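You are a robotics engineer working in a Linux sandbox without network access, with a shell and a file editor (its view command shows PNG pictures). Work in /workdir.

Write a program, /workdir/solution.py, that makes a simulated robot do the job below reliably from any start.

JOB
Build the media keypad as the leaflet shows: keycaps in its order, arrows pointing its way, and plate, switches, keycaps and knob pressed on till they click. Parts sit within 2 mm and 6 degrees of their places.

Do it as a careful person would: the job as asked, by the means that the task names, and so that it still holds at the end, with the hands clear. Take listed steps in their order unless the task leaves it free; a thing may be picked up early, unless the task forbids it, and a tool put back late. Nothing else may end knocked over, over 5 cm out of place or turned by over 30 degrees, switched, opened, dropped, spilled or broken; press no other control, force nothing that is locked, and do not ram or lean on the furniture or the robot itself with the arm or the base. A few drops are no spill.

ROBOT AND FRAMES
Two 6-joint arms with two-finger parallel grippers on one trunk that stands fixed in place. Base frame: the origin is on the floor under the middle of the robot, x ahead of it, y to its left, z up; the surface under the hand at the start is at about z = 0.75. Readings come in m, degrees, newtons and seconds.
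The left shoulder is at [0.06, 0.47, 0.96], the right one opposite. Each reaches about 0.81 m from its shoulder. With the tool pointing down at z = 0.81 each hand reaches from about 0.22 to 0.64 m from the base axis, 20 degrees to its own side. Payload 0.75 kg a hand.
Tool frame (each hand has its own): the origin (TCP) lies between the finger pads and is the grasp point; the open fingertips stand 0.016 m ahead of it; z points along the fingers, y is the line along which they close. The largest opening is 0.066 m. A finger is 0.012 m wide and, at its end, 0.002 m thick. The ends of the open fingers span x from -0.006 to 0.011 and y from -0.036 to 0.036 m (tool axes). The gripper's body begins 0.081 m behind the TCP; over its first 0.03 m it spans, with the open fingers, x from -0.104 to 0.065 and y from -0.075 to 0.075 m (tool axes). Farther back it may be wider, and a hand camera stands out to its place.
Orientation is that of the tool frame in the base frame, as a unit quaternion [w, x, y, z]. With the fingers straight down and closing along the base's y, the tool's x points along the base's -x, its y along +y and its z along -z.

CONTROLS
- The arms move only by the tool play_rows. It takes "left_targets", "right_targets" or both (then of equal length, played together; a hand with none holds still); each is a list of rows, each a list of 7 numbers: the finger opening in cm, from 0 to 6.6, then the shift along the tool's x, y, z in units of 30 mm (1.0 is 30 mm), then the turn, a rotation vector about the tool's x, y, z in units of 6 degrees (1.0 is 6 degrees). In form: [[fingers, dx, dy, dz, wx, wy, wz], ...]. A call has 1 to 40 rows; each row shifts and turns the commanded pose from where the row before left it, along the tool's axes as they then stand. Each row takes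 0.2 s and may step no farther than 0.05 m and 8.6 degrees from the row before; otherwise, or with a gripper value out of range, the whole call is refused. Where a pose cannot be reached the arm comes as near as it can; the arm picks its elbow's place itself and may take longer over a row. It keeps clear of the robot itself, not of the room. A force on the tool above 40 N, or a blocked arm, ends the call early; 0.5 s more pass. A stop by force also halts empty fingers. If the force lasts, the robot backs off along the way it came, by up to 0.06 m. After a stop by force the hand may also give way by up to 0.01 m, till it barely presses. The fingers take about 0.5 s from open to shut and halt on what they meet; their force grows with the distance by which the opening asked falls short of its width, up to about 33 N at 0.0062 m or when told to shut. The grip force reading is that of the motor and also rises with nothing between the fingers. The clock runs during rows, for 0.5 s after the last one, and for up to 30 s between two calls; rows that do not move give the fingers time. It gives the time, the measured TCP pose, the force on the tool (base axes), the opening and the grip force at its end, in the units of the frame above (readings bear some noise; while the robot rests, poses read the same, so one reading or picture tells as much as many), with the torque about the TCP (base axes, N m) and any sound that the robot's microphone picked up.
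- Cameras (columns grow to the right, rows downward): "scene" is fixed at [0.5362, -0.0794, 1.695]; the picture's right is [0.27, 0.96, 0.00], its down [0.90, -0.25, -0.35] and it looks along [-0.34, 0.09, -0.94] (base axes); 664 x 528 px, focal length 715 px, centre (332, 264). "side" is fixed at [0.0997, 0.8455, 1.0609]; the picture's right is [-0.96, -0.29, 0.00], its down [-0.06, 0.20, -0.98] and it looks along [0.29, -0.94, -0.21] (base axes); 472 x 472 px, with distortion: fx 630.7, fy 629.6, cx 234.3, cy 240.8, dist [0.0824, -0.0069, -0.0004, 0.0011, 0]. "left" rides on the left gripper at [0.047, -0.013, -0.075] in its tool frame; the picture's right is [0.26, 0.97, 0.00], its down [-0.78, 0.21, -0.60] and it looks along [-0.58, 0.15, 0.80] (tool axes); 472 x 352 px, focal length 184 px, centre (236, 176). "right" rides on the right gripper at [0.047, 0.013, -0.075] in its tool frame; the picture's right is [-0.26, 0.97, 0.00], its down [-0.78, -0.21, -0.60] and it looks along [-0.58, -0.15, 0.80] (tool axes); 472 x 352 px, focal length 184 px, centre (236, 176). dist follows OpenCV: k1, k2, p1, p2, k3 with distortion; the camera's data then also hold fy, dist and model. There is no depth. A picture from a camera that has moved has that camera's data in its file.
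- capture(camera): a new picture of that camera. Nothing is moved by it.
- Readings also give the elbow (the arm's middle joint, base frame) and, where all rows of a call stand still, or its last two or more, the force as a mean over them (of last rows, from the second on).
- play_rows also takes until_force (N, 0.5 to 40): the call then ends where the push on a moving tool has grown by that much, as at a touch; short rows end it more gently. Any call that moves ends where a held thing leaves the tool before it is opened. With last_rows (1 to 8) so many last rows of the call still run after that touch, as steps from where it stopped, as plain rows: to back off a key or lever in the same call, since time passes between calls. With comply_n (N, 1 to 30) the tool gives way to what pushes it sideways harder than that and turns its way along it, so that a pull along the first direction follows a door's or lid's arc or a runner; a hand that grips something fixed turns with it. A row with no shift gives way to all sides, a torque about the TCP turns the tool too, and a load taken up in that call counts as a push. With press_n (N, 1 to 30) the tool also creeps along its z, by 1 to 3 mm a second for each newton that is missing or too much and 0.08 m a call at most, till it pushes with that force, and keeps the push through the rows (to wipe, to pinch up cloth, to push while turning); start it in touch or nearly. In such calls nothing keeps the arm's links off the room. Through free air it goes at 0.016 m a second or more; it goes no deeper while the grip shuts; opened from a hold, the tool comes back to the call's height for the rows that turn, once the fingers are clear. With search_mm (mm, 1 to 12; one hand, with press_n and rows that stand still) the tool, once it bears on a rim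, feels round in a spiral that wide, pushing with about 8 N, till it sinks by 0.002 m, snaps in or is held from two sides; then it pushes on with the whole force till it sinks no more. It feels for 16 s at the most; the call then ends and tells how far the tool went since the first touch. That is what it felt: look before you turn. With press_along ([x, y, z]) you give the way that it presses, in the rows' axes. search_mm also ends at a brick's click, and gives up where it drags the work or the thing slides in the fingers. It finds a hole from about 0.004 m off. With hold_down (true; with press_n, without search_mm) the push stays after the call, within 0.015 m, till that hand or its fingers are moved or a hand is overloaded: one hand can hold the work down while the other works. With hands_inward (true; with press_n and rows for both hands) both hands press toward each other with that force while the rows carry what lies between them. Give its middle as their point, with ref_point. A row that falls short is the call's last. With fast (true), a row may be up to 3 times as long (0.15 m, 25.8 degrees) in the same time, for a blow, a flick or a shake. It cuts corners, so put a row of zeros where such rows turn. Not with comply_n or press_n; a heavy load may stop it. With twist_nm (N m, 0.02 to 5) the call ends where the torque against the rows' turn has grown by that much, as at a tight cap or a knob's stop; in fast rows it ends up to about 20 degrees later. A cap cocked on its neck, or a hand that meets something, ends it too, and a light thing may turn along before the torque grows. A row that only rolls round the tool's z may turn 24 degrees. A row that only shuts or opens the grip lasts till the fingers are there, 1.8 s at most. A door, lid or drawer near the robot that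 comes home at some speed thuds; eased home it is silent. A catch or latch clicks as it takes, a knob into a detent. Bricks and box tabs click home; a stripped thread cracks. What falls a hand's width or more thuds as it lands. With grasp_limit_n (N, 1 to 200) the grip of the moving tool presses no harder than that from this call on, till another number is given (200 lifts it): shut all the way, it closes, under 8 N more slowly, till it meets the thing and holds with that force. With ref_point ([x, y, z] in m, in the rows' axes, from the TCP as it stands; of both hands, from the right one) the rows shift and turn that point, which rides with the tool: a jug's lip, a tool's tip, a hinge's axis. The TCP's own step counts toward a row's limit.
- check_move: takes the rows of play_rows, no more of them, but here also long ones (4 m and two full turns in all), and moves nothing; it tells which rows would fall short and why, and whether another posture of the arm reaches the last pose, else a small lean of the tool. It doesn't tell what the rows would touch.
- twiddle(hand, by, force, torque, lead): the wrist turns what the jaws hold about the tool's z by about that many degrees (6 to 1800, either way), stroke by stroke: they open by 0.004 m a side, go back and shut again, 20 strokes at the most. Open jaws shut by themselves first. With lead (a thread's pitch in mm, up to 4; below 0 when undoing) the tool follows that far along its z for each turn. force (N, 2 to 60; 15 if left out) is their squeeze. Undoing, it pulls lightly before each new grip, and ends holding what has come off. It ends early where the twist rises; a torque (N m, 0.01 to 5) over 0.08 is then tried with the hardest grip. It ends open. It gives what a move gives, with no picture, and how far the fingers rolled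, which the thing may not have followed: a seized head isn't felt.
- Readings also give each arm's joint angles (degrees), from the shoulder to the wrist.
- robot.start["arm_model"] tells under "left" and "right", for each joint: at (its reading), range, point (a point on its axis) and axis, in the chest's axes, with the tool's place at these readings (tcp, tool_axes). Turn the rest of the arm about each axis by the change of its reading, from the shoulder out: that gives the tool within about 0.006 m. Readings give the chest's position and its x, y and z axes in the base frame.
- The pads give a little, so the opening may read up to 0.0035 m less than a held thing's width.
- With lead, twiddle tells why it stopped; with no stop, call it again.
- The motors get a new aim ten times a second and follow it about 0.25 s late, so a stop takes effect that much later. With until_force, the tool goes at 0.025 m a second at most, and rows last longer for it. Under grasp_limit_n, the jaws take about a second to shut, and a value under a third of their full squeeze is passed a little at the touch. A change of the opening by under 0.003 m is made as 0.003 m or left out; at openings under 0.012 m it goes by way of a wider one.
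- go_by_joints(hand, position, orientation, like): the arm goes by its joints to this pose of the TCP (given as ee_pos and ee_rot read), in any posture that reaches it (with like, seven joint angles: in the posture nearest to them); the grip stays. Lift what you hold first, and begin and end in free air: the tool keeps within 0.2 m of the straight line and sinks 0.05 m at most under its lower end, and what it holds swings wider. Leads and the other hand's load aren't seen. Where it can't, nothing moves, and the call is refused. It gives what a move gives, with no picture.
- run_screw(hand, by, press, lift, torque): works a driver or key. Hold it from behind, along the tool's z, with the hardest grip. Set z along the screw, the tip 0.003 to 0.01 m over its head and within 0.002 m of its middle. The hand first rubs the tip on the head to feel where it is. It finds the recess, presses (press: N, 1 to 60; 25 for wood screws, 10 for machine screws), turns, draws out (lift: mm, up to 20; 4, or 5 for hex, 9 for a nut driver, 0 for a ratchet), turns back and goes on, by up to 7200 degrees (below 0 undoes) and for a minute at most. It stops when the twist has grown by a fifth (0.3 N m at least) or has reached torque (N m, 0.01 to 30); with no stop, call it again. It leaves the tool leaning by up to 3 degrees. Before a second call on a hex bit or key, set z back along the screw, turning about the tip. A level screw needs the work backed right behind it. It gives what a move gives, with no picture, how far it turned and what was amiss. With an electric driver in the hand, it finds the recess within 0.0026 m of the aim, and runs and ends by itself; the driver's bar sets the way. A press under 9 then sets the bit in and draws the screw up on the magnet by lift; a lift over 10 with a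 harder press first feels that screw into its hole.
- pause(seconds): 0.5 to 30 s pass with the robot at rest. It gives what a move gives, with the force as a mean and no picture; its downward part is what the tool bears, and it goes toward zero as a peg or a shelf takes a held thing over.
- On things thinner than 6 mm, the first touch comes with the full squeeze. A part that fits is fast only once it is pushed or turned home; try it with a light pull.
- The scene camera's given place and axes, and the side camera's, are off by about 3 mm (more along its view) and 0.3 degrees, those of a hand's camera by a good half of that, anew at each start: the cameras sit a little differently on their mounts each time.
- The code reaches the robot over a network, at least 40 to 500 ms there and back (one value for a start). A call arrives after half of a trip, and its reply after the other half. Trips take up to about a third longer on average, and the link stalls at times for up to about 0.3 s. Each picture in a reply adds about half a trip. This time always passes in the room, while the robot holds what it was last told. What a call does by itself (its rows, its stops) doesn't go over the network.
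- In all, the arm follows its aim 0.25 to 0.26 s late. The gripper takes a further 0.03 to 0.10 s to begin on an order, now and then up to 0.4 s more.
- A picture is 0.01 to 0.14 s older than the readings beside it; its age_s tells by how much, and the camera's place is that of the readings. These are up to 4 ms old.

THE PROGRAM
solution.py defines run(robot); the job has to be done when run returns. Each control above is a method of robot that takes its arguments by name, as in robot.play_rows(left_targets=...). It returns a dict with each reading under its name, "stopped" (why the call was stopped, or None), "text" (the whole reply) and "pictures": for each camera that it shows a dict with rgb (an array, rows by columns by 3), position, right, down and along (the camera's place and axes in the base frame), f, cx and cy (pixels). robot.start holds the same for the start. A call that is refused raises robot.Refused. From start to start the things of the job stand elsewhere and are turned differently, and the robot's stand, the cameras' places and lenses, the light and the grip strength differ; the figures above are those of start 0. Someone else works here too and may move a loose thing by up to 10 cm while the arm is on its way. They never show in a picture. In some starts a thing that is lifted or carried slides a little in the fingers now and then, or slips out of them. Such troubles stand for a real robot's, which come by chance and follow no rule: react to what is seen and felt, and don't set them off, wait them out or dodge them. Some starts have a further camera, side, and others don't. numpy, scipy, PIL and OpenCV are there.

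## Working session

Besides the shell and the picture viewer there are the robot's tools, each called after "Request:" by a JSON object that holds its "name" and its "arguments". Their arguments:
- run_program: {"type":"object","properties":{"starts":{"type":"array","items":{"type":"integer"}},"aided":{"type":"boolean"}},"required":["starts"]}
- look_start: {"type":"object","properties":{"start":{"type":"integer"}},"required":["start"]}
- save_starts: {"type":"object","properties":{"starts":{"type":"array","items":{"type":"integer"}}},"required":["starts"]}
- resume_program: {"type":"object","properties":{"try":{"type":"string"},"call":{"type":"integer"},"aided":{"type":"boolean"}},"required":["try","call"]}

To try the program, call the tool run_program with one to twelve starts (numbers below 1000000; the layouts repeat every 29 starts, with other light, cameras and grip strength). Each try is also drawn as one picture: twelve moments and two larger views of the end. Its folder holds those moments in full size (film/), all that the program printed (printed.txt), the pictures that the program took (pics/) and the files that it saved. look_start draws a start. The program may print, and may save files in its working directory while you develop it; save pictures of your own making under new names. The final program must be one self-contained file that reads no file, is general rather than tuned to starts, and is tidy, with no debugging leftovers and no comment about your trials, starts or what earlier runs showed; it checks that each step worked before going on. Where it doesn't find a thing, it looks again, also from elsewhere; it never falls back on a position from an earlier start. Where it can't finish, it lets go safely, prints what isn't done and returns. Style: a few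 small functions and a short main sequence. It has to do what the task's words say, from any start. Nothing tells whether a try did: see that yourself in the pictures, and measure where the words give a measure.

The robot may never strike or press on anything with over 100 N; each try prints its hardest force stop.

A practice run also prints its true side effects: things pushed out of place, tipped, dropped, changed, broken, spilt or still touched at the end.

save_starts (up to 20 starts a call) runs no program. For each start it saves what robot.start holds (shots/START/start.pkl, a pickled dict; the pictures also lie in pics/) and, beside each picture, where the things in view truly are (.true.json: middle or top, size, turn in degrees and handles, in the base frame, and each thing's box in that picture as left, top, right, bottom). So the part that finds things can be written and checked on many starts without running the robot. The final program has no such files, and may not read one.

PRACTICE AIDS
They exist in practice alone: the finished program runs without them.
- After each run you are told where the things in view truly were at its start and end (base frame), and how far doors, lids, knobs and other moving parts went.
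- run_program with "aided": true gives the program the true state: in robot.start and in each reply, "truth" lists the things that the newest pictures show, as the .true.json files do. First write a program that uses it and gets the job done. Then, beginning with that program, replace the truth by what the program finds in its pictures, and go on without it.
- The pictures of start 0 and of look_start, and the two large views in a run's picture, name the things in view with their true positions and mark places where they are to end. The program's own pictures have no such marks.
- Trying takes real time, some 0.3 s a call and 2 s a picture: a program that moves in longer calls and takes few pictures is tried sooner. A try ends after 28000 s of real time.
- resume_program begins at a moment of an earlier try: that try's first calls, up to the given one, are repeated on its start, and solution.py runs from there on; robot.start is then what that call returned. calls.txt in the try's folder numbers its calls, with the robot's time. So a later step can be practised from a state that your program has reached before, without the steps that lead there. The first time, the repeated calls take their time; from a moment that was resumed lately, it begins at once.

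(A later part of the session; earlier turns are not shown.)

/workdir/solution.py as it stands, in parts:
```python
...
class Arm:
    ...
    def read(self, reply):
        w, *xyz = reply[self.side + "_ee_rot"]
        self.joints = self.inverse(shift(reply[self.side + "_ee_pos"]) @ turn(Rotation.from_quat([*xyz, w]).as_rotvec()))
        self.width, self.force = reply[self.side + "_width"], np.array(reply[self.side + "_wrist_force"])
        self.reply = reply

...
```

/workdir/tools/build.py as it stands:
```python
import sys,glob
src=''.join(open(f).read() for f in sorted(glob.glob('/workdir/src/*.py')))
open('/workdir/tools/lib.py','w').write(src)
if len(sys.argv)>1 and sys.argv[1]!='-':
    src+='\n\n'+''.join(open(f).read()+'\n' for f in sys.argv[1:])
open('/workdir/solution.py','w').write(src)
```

```bash
cd /workdir; cat src/d_arm.py src/j_plan.py; cat exp/trace.py
```

```text
# ---------------------------------------------------------------- the arms

UPPER_ARM, FOREARM, HAND = np.array([0.0595, 0, 0.3]), 0.3, 0.1997
LOWEST = np.array([-170, -100, 28, -120, 14, -170]) * DEG
HIGHEST = np.array([170, 66, 170, 120, 122, 170]) * DEG
SAG = np.array([0, -0.95, -0.55, 0, 0, 0]) * DEG
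FRICTION = np.array([0.28, 0.62, 0.36, 0.13, 0.1, 0.28]) * DEG
USUAL_LEAD = np.array([SAG - FRICTION, SAG + FRICTION])     # of the aim, for joints that turn down and up
STIFFNESS = np.array([43, 265, 227, 10.4, 37.1, 10.4])
FINGERTIP = np.array([3.5, 0, 16]) * MM
ERROR_SPREAD = np.r_[np.array([1, 1, 1, 2.5, 2.5, 3]) * DEG, [2 * MM] * 3, [0.15 * DEG] * 3, 6 * MM, 6 * MM, 2 * MM]


def finger_corners(side, width):
    """The corners of one finger in the tool frame."""
    profile = [(-1.5, 0, 16), (8.5, 0, 16), (-1.5, 2.5, 16), (8.5, 2.5, 16), (-22, 5, -40), (31, 5, -36),
               (-20, 31, -42), (21, 28, -38), (-22, 5, -80), (24, 5, -80), (-22, 33, -80), (33, 33, -55)]
    return (np.array(profile) * MM + [0, width / 2, 0]) * [1, side, 1]


def rows_needed(poses):
    """Into how many rows the way through these evenly spaced poses has to be split."""
    steps = inv(poses[:-1]) @ poses[1:]
    sizes = np.linalg.norm(steps[:, :3, 3], axis=1) / (45 * MM), np.linalg.norm(rotation_vector(steps), axis=1) / (8 * DEG)
    return int(np.max(sizes) * len(steps)) + 1


class Arm:
    """One arm. Its poses are true ones: the readings corrected by the errors that `calibrate` finds."""

    def __init__(self, robot, side):
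        self.robot, self.side = robot, side
        model = robot.start["arm_model"][side]
        self.shoulder = np.add(model["point"][1], robot.start["chest position"])
        self.handed = np.sign(model["axis"][0][2])
        self.error = np.zeros(15)           # joint offsets, camera mount, shift against the board
        self.lead = USUAL_LEAD
        self.read(robot.start)
        self.aim, self.grip, self.clicks = self.joints.copy(), self.width, 0
        self.part, self.held, self.span = None, None, 0     # what is in the hand, its pose there, and its width
        self.shunned = []                   # poses of grasps that were begun and did not succeed
        self.mount = inv(self.forward(self.joints)) @ camera_pose(robot.start["pictures"][side])

    def forward(self, q):
        a = np.moveaxis(q, -1, 0)
        return (shift(self.shoulder) @ about(Z, a[0]) @ about(Y, a[1]) @ shift(UPPER_ARM) @ about(Y, a[2])
                @ shift(FOREARM * Z) @ about(Z, a[3]) @ about(Y, a[4]) @ shift(HAND * Z) @ about(Z, a[5]))

    def inverse(self, pose):
        x, y, z = np.moveaxis(pose[..., :3, 3] - HAND * pose[..., :3, 2] - self.shoulder, -1, 0)
        upper, crank = np.linalg.norm(UPPER_ARM), np.arctan2(UPPER_ARM[0], UPPER_ARM[2])
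        bend = np.arccos(np.clip((x * x + y * y + z * z - upper ** 2 - FOREARM ** 2) / (2 * upper * FOREARM), -1, 1))
        swing = np.arctan2(y, x)
        pitch = np.arctan2(np.hypot(x, y), z) - np.arctan2(FOREARM * np.sin(bend), upper + FOREARM * np.cos(bend))
        wrist = about(Y, -pitch - bend) @ about(Z, -swing) @ pose
        return np.stack([swing, pitch - crank, bend + crank, np.arctan2(wrist[..., 1, 2], wrist[..., 0, 2]),
                         tilt_of(wrist), np.arctan2(wrist[..., 2, 1], -wrist[..., 2, 0])], -1)

    def true_pose(self, q, error=None):
        error = self.error if error is None else error
        return shift(error[12:]) @ self.forward(q + error[:6])

    def true_mount(self, error=None):
        error = self.error if error is None else error
        return shift(error[6:9]) @ self.mount @ turn(error[9:12])

    def joints_for(self, pose):
        return self.inverse(shift(-self.error[12:]) @ pose) - self.error[:6]

    def reaches(self, pose):
        q = self.joints_for(pose)
        return ((q > LOWEST) & (q < HIGHEST)).all(-1)

    @property
    def pose(self):
        return self.true_pose(self.joints)

    def read(self, reply):
        w, *xyz = reply[self.side + "_ee_rot"]
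        self.joints = self.inverse(shift(reply[self.side + "_ee_pos"]) @ turn(Rotation.from_quat([*xyz, w]).as_rotvec()))
        self.width, self.force = reply[self.side + "_width"], np.array(reply[self.side + "_wrist_force"])
        self.reply = reply

    def snap(self):
        """A picture of the hand camera, and the joints at which it was taken."""
        picture = self.robot.capture(camera=self.side)["pictures"][self.side]
        return picture, self.joints

    def view(self, picture, q):
        fingers = [carry(inv(self.true_mount()), finger_corners(side, self.width)) for side in (-1, 1)]
        return View(picture, self.true_pose(q) @ self.true_mount(), fingers)

    def look(self):
        return self.view(*self.snap())

    def aim_for(self, q, sense=0):
        """The aim that brings the joints to q against weight and friction, when they turn in this sense (-1 to 1)."""
        reach = gap(backed(self.forward(q), HAND / MM)[..., :3, 3], self.shoulder)
        load = 1 + np.multiply.outer((reach - 0.4) / 0.55, [0, 1, 1, 0, 0, 0])
        return q + load * (self.lead.mean(0) + sense * (self.lead[1] - self.lead[0]) / 2)

    def order(self, control, aim, **arguments):
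        """Calls one of the robot's controls that leaves the joints with this aim."""
        try:
            reply = control(**arguments)
        except self.robot.Refused as refusal:
            raise Declined(f"the {self.side} arm refused a move: {refusal}")
        self.read(reply)
        self.clicks += any(sound in reply["text"] for sound in ("snap", "click"))
        self.aim = self.joints if reply["stopped"] else aim
        if reply["stopped"]:
            raise Stopped(f"the {self.side} arm was stopped: {reply['stopped']}")

    def swing(self, q):
        """Goes to these joint angles, all joints together."""
        aim = self.aim_for(q)
        pose, d = self.forward(aim), aim / DEG * [self.handed, 1, 1, self.handed, 1, self.handed]
        *xyz, w = Rotation.from_matrix(pose[:3, :3]).as_quat()
        try:
            self.order(self.robot.go_by_joints, aim, hand=self.side, position=pose[:3, 3].tolist(), orientation=[w, *xyz],
                       like=[*d[:2], 0, *d[2:]])
        except Declined:
            self.play([aim])

    def play(self, aims):
        """Plays rows through these joint aims, with more rows between those that lie far apart."""
        path = [self.aim]
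        for aim in aims:
            path += list(np.linspace(path[-1], aim, rows_needed(self.forward(np.linspace(path[-1], aim, 9))) + 1)[1:])
        for first in range(0, len(path) - 1, 40):
            poses = self.forward(np.array(path[first:first + 41]))
            steps = inv(poses[:-1]) @ poses[1:]
            rows = np.c_[np.full(len(steps), min(self.grip * 100, 6.6)), steps[:, :3, 3] / 0.03, rotation_vector(steps) / (6 * DEG)]
            self.order(self.robot.play_rows, path[first + len(steps)], **{self.side + "_targets": rows.tolist()})

    def slide(self, goal, step=15 * MM):
        """Goes straight to the goal."""
        start = self.pose
        swivel, way = rotation_vector(goal @ inv(start)), goal[:3, 3] - start[:3, 3]
        count = int(np.clip(np.ceil(max(np.linalg.norm(way) / step, np.linalg.norm(swivel) / (6 * DEG))), 1, 39))
        share = np.linspace(0, 1, count + 1)[:, None]
        path = self.joints_for(moved_to(turn(share * swivel) @ start, start[:3, 3] + share * way))
        self.play(self.aim_for(path[1:], np.clip(np.diff(path, axis=0) * count / (0.1 * DEG), -1, 1)))

    def settle(self, goal, onward, within=0.7 * MM):
        """Comes to rest at the goal with each joint turning as it will on its way onward, and learns from each miss."""
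        q = self.joints_for(goal)
        way = self.joints_for(moved_to(goal, goal[:3, 3] + 4.5 * MM * onward)) - q
        sense = np.sign(way + np.array([1, 0, 0, 1, 0, 1]) * 0.1 * DEG)
        back = q - 0.7 * way - sense * 0.25 * DEG
        for gain in (0.65, 0.5, 0.4, 0.3, 0.3, 0.3, 0.3, 0.3, 0.3):
            self.play([self.aim_for(back, -1.3 * sense)] * 2 + list(self.aim_for(np.linspace(back, q, 4)[1:], sense)))
            lead = self.lead + gain * np.clip(q - self.joints, -DEG, DEG) * np.where([sense < 0, sense > 0], 1, 0.3)
            self.lead = np.clip(lead, USUAL_LEAD - 1.5 * DEG, USUAL_LEAD + 1.5 * DEG)
            miss = (goal - self.pose)[:3, 3]
            if np.linalg.norm(miss - 0.7 * (miss @ onward) * onward) < within:
                break

    def push(self, rest, force, rows=4):
        """Aims the soft joints past `rest` so that the fingertips press straight down with this force."""
        tips = carry(self.true_pose(rest + np.vstack([np.zeros(6), np.eye(6) * 1e-4])), FINGERTIP)
        aim = self.aim_for(rest) - force * (tips[1:, 2] - tips[0, 2]) / 1e-4 / STIFFNESS
        self.play(np.linspace(self.aim, aim, rows + 1)[1:])

    def set_grip(self, width):
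        self.grip = width
        self.play([self.aim])

    def holds(self):
        return self.part is not None and self.span - 3.6 < self.width / MM < self.span + 1.5

    def check_hold(self):
        if not self.holds():
            raise Trouble(f"the {self.part.name} is not in the {self.side} hand as it should be")

    def take(self, part, pose, width, middle):
        """Shuts the fingers on a bit of the part that lies at this pose; they centre that bit between them."""
        self.set_grip(0)
        held = inv(self.pose) @ pose
        self.part, self.held, self.span = part, shift(-carry(held, middle) * Y) @ held, width
        self.check_hold()
        self.shunned.pop()

    def release(self):
        self.part = None
        self.set_grip((self.span + 11) * MM)


# ---------------------------------------------------------------- choosing grasps

APPROACH = 30               # mm along the fingers
REGRASP = 10                # the cost of setting a part down and taking it anew
YAWS, LEANS, SLANTS = np.arange(0, 360, 30), np.arange(-50, 51, 5), np.arange(0, 360, 5)


def gripping(height, slant=0.0, depth=0.0, x=0.0):
    """The tool's pose in a part's frame, its tips `depth` past the point at this height."""
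    return pointing_down(np.array([x, 0, height]) * MM, 0, slant) @ shift(depth * MM * Z - FINGERTIP)


def opening(kind):
    return (kind.width + 8) * MM


def strain(arm, poses):
    """How awkward these poses are for the arm; infinite where it cannot come and go."""
    q = np.array([arm.joints_for(each) for each in (poses, backed(poses, APPROACH), raised(poses, 25))])
    slack = np.minimum(q - LOWEST, HIGHEST - q).min(0) / DEG
    cost = np.exp(-slack.clip(0) / [2, 2, 11, 10, 5, 4]) @ [4, 4, 16, 4, 4, 4] + 8 * (1 + poses[..., 2, 2])
    for failure in arm.shunned:
        cost += 12 * (abs(poses - failure) < [0.4, 0.4, 0.4, 12 * MM]).all((-2, -1))
    return np.where((slack > 0).all(-1) & (poses[..., 2, 2] < -0.5), cost, np.inf)


def effort(arm, poses, relief, width):
    """The strain of these poses, plus a cost for how near the hand comes to other things."""
    cost = strain(arm, poses)
    room = relief.room(carry(poses[cost < np.inf], hand_points(width)))
    cost[cost < np.inf] += np.where(room < -2, np.inf, 16 * np.exp(-room / 2))
    return cost


def free_spots(bench, relief):
    """Clear places on the mat, spread out from where both hands reach."""
    points = carry(bench.board, at_height(np.mgrid[-270:271:6, -78:79:6].reshape(2, -1).T, 0))
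    room = relief.room(points[:, None] + at_height(np.vstack([disc(26, corners=16), disc(12, corners=6)]), 1))
    order = np.argsort(abs(points[:, 1]) + abs(points[:, 0] - 0.33) / 2 - room * 0.01)
    spots = []
    for point in points[order][room[order] >= 5]:
        if all(gap(point, spot) > 25 * MM for spot in spots):
            spots.append(point)
    return shift(spots[:30])


def wall_spots(bench, relief):
    spots = bench.board @ WALL_SPOTS
    return spots[relief.room(carry(spots, at_height(np.mgrid[-16:1:4, -12:13:4].reshape(2, -1).T, -7))) >= 2]


class Regrasps:
    """The cheapest ways of getting a held part upright into the left hand by setting it down and taking it anew.

    A grasp's slant is the angle between the fingers and the part's own down, about the line along which they close.
    """

    def __init__(self, bench, kind, relief):
        free = free_spots(bench, relief)
        self.spots = np.concatenate([free, wall_spots(bench, relief)]) if PROPPED in kind.rests else free
        poses = self.spots[:, None, None] @ about(Z, YAWS * DEG)[:, None] @ gripping(4.5, LEANS * DEG)
        self.efforts = np.array([effort(arm, poses, relief, opening(kind)) for arm in bench.arms])     # arm, spot, yaw, lean
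        straight = np.max([np.roll(self.efforts[0, :, :, len(LEANS) // 2], 3 * i, 1) for i in range(4)], 0)
        at_wall = (np.arange(len(self.spots)) >= len(free))[:, None]
        self.holding = np.full((2, len(SLANTS)), np.inf)                                              # arm, slant
        for _ in range(5):
            self.letting_go = np.full((len(SLANTS), *straight.shape), np.inf)                          # tilt, spot, yaw
            for rest in kind.rests:
                taking = [(self.efforts + self.holding[:, None, None, np.round((LEANS - tilt) / 5).astype(int) % 72]).min((0, 3))
                          for tilt in (rest, -rest)]
                lying_so = np.minimum(taking[0], np.roll(taking[1], 6, 1))
                if rest in (0, 180):
                    lying_so = np.minimum(lying_so, np.roll(lying_so, 3, 1))
                if rest == 0:
                    lying_so = np.minimum(lying_so, straight)
                lying_so = np.where(at_wall & (YAWS == 0) if rest == PROPPED else ~at_wall, lying_so, np.inf)
                for tilt, cost in ((rest, lying_so), (-rest, np.roll(lying_so, 6, 1))):
                    topple = (wrap(SLANTS - tilt, 360) / (8 if rest else 17)) ** 4
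                    self.letting_go = np.minimum(self.letting_go, REGRASP + cost + topple[:, None, None])
            self.holding = np.array([[self.placings(hand, slant).min() for slant in SLANTS] for hand in (0, 1)])

    def placings(self, hand, slant):
        """The whole cost by spot, yaw and lean at which this hand may set the part down."""
        return self.efforts[hand] + np.moveaxis(self.letting_go[np.round((LEANS - slant) / 5).astype(int) % 72], 0, -1)

    def best_placing(self, hand, slant):
        costs = self.placings(hand, slant)
        spot, yaw, lean = np.unravel_index(np.argmin(costs), costs.shape)
        return self.spots[spot] @ pointing_down(0 * Z, YAWS[yaw] * DEG, LEANS[lean] * DEG)


def choose_grasp(bench, thing, seat, reluctance):
    """The arm and grasp with which best to take the part, and that grasp's effort; `reluctance` weighs against regrasps."""
    kind, relief = thing.kind, bench.relief(without=thing)
    turns = about(Z, np.linspace(0, 2 * np.pi, max(4, kind.turns), endpoint=False))
    fitting = strain(bench.left, seat @ HALF_TURNS @ gripping(kind.hold)).clip(0, 999)
    grasps = turns @ gripping(kind.hold)
    costs = effort(bench.left, thing.pose @ grasps, relief, opening(kind))
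    costs += [fitting[0], np.inf, fitting[1], np.inf] if kind.turns == 1 else fitting.min()
    options = [(costs - fitting.min(), bench.left, grasps)]
    if options[0][0].min() > REGRASP + reluctance:
        for arm, onward in zip(bench.arms, Regrasps(bench, kind, relief).holding):
            for x, height, fault in [(0, 4.5, 0), (0, 7.8, 8)] + [(-4, 4.5, 4), (4, 4.5, 4)] * (kind is not KNOB):
                grasps = turns[:, None] @ gripping(kind.middle, SLANTS * DEG, max(kind.middle - height, -0.8), x)
                costs = effort(arm, thing.pose @ grasps, relief, opening(kind)) + onward + fault + reluctance
                options.append((costs.ravel(), arm, grasps.reshape(-1, 4, 4)))
    costs, arm, grasps = min(options, key=lambda option: option[0].min())
    grasp = grasps[np.argmin(costs)]
    return arm, grasp, effort(arm, thing.pose @ grasp[None], relief, opening(kind))[0] if costs.min() < np.inf else np.inf


def choose_any_grasp(bench, thing):
    """Like `choose_grasp`, for a hemmed-in part that may be taken by any two sides or corners; also gives the opening."""
    relief, corners, options = bench.relief(without=thing), carry(thing.pose, thing.kind.corners), []
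    low = corners[:, 2].min()
    for spin in about(Z, np.arange(0, 360, 10) * DEG):
        tools = shift([*thing.point[:2], low]) @ spin @ gripping(max(4.5, (thing.point[2] - low) / MM - 2), LEANS * DEG)
        width = 2 * abs((corners - thing.point) @ spin[:3, 1]).max() + 6 * MM
        for arm in bench.arms:
            costs = effort(arm, tools, relief, width) + (width - opening(thing.kind)) / (2 * MM)
            options.append((arm, inv(thing.pose) @ tools[np.argmin(costs)], costs.min(), width))
    return min(options, key=lambda option: option[2])


def seated_tools(bench, seat):
    """The poses at which the left hand, with its fingers across the keypad, has the part that it holds in the seat."""
    arm = bench.left
    tools = seat @ about(Z, np.linspace(0, 2 * np.pi, arm.part.turns, endpoint=False)) @ inv(arm.held)
    across = abs(tools[:, 1, 1])
    return bench.keypad.pose @ tools[(across > max(0.95, across.max() - 1e-3)) & (tools[:, 2, 2] < -0.95)]


import pickle, sys, time, traceback, functools
np.set_printoptions(precision=2, suppress=True, linewidth=200)
OUT = open('out.txt', 'w', buffering=1); DEPTH = [0]; PICS = []; MOVES = []; STATE = dict(troubles=0, cap=2600, most=9, tag='')
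class Enough(Exception): pass
def say(*a): print(' ' * DEPTH[0], *a, file=OUT)
def fmt(T): return '[%s]' % ' '.join('%.1f' % v for v in np.r_[T[:3, 3] / MM, rotation_vector(T) / DEG])
def brief(v):
    if isinstance(v, (Kind, Big)): return v.name
    if isinstance(v, Arm): return v.side
    if isinstance(v, Thing): return 'Thing(%s %s%s)' % (v.kind and v.kind.name, (v.point / MM).round(), '' if v.pose is None else ' T%d' % (tilt_of(v.pose) / DEG))
    if isinstance(v, np.ndarray): return fmt(v) if v.shape == (4, 4) else str(v.round(1)) if v.shape == (3,) else str(v.shape)
    if isinstance(v, float): return '%.3f' % v
    if isinstance(v, tuple): return ' '.join(map(brief, v))
    return '' if isinstance(v, (Bench, View, Relief, list)) else str(v)
class Spy:
    def __init__(s, robot): s.r = robot; s.n = 0; s.t = 0; s.truth = None; s.start = robot.start; s.Refused = robot.Refused
    def __getattr__(s, name):
        def call(**k):
            if s.n > STATE['cap'] or STATE['troubles'] > STATE['most']: raise Enough('enough')
            try: r = getattr(s.r, name)(**k)
            except s.Refused as e: s.n += 1; say('!! refused', name, str(e)[:150]); raise
            s.n += 1; s.t = r.get('time', s.t)
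            if name == 'capture':
                s.truth = r.get('truth'); s.pic = r['pictures'][k['camera']]
                if k['camera'] == 'scene': PICS.append(('scene', s.pic, camera_pose(s.pic), None, None, s.truth, [], 'scene'))
            odd = [l for l in r['text'].split('\n') if 'heard' in l or 'short' in l]
            if odd or r.get('stopped'): say('!!', s.n, odd, r.get('stopped'), r.get('left_wrist_force'))
            return r
        return call
def traced(name, owner=None):
    f = getattr(owner, name) if owner else globals()[name]
    @functools.wraps(f)
    def g(*a, **k):
        say('>', name, '#%d t%.0f' % (SPY.n, SPY.t), brief(tuple(x for x in a if not isinstance(x, np.ndarray)))); DEPTH[0] += 1; STATE['tag'] = name
        if name in CHECKPOINTS: checkpoint(a[0])
        try: r = f(*a, **k)
        except Trouble as e:
            if not hasattr(e, 'said'): say('TROUBLE', e); print('#%d' % SPY.n, e); e.said = 1; STATE['troubles'] += 1
            raise
        finally: DEPTH[0] -= 1
        if r is not None: say('<', name, brief(r))
        elif name == 'inspect': say('<', brief(a[1]), a[1] in a[0].loose)
        elif name == 'survey': say('<', ' '.join(str((t.point[:2] / MM).round()) + PAINTS[np.argmax(t.paints[:-1])][:3] for t in a[0].loose))
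        return r
    setattr(owner, name, g) if owner else globals().__setitem__(name, g)
CHECKPOINTS = ('fit_small', 'fit_plate', 'fit_circuit_board')
def checkpoint(b):
    idx = lambda k: KINDS.index(k) if k else None
    pickle.dump(dict(arms=[{k: v for k, v in vars(a).items() if k not in ('robot', 'part')} for a in b.arms], board=b.board, leaflet=b.leaflet,
        parts=[vars(p) for p in (b.circuit, b.plate, b.keypad)], big=[p.name for p in b.big], loose=[(t.point, t.paints, idx(t.kind), t.pose) for t in b.loose]), open('ck%d.pkl' % SPY.n, 'wb'))
def restore(robot, name):
    S = pickle.load(open('/workdir/runs/' + name, 'rb')); b = Bench.__new__(Bench); b.robot = robot
    b.arms = b.left, b.right = Arm.__new__(Arm), Arm.__new__(Arm)
    for a, d in zip(b.arms, S['arms']): a.shunned = []; vars(a).update(d); a.robot = robot; a.part = None; a.read(robot.start)
    b.board, b.leaflet = S['board'], S['leaflet']; parts = b.circuit, b.plate, b.keypad = [Big(**{k: v for k, v in d.items() if k != "littered"}) for d in S["parts"]]; b.big = [p for p in parts if p.name in S['big']]
    b.wary, b.tips, b.first_view = False, 0, None; b.loose = [Thing(p, q, None if k is None else KINDS[k], T) for p, q, k, T in S['loose']]
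    return b
for n in '''inspect look_over_table pick_up set_down choose_grasp choose_any_grasp move_into_the_open make_room measure_big find_big lay_down move_big put_on_pins
 back_on_stands press_on has_entered lower fit_circuit_board fit_plate insert fit_small calibrate recover free_hands put_right tip_off take_big choose_big_grasp'''.split():
    if n in globals(): traced(n)
traced('survey', Bench); traced('get_ready', Bench)
locate_ = locate
def locate(view, edges, guess, spread, frame=None):
    pose, q = locate_(view, edges, guess, spread, frame); who = sys._getframe(1).f_code.co_name
    say(who, 'pic%d q%.2f' % (len(PICS) - 1, q), fmt(inv(guess) @ pose)); PICS[-1][6].append((edges, guess, pose))
    return pose, q
readings_ = readings
def readings(views, *a):
    r = readings_(views, *a); s = sorted(r, key=lambda x: -x[0]); say('pic%d' % (len(PICS) - 1), ' | '.join('%s %.2f T%d' % (k.name[:6], s, tilt_of(p) / DEG) for s, k, p in s[:5]))
    if r: PICS[-1][6].append((s[0][1].edges, s[0][2], s[0][2]))
    return r
look_ = Arm.look
def look(a):
    v = look_(a); PICS.append((STATE.get('tag'), SPY.pic, v.pose, a.pose, a.width, SPY.truth, [], a.side)); return v
Arm.look = look
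slide_ = Arm.slide
def slide(a, goal, step=15 * MM):
    slide_(a, goal, step)
    if step < 4 * MM: say('slide', fmt(inv(goal) @ a.pose), 'F', a.force)
Arm.slide = slide
settle_ = Arm.settle
def settle(a, goal, *r):
    n = SPY.n; settle_(a, goal, *r); say('settle', SPY.n - n, fmt(inv(goal) @ a.pose))
Arm.settle = settle
push_ = Arm.push
def push(a, rest, force, rows=4):
    push_(a, rest, force, rows); say('push', force, fmt(inv(a.true_pose(rest)) @ a.pose), 'F', a.force)
Arm.push = push
grip_ = Arm.set_grip
def set_grip(a, width, **k):
    grip_(a, width, **k)
    if width == 0: say('width', a.width)
Arm.set_grip = set_grip
seat_ = look_at_seat
def look_at_seat(bench, seat, give):
    pose = seat_(bench, seat, give); a = bench.left; say('seen', (inv(pose @ seat) @ a.pose @ a.held)[:3, 3] / MM, 'hold %.1f' % (carry(inv(a.held), FINGERTIP)[2] / MM)); return pose
main_ = run
def run(robot):
    global SPY
    SPY = Spy(robot)
    try: globals().get('main', main_)(SPY)
    except (Trouble, Enough) as e: print('GAVE UP', e)
    except Exception: say(traceback.format_exc()); print(traceback.format_exc().strip().split('\n')[-1])
    say('end #%d t%.0f cpu %.0f pics %d' % (SPY.n, SPY.t, time.process_time(), len(PICS))); print('end #%d' % SPY.n)
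    pickle.dump(PICS, open('pics.pkl', 'wb'))
```

```bash
cd /workdir; cp -r src bak/src_0500; python3 tools/build.py exp/trace.py; python3 -c "import ast;ast.parse(open('solution.py').read())"
```

```text
(no output)
```

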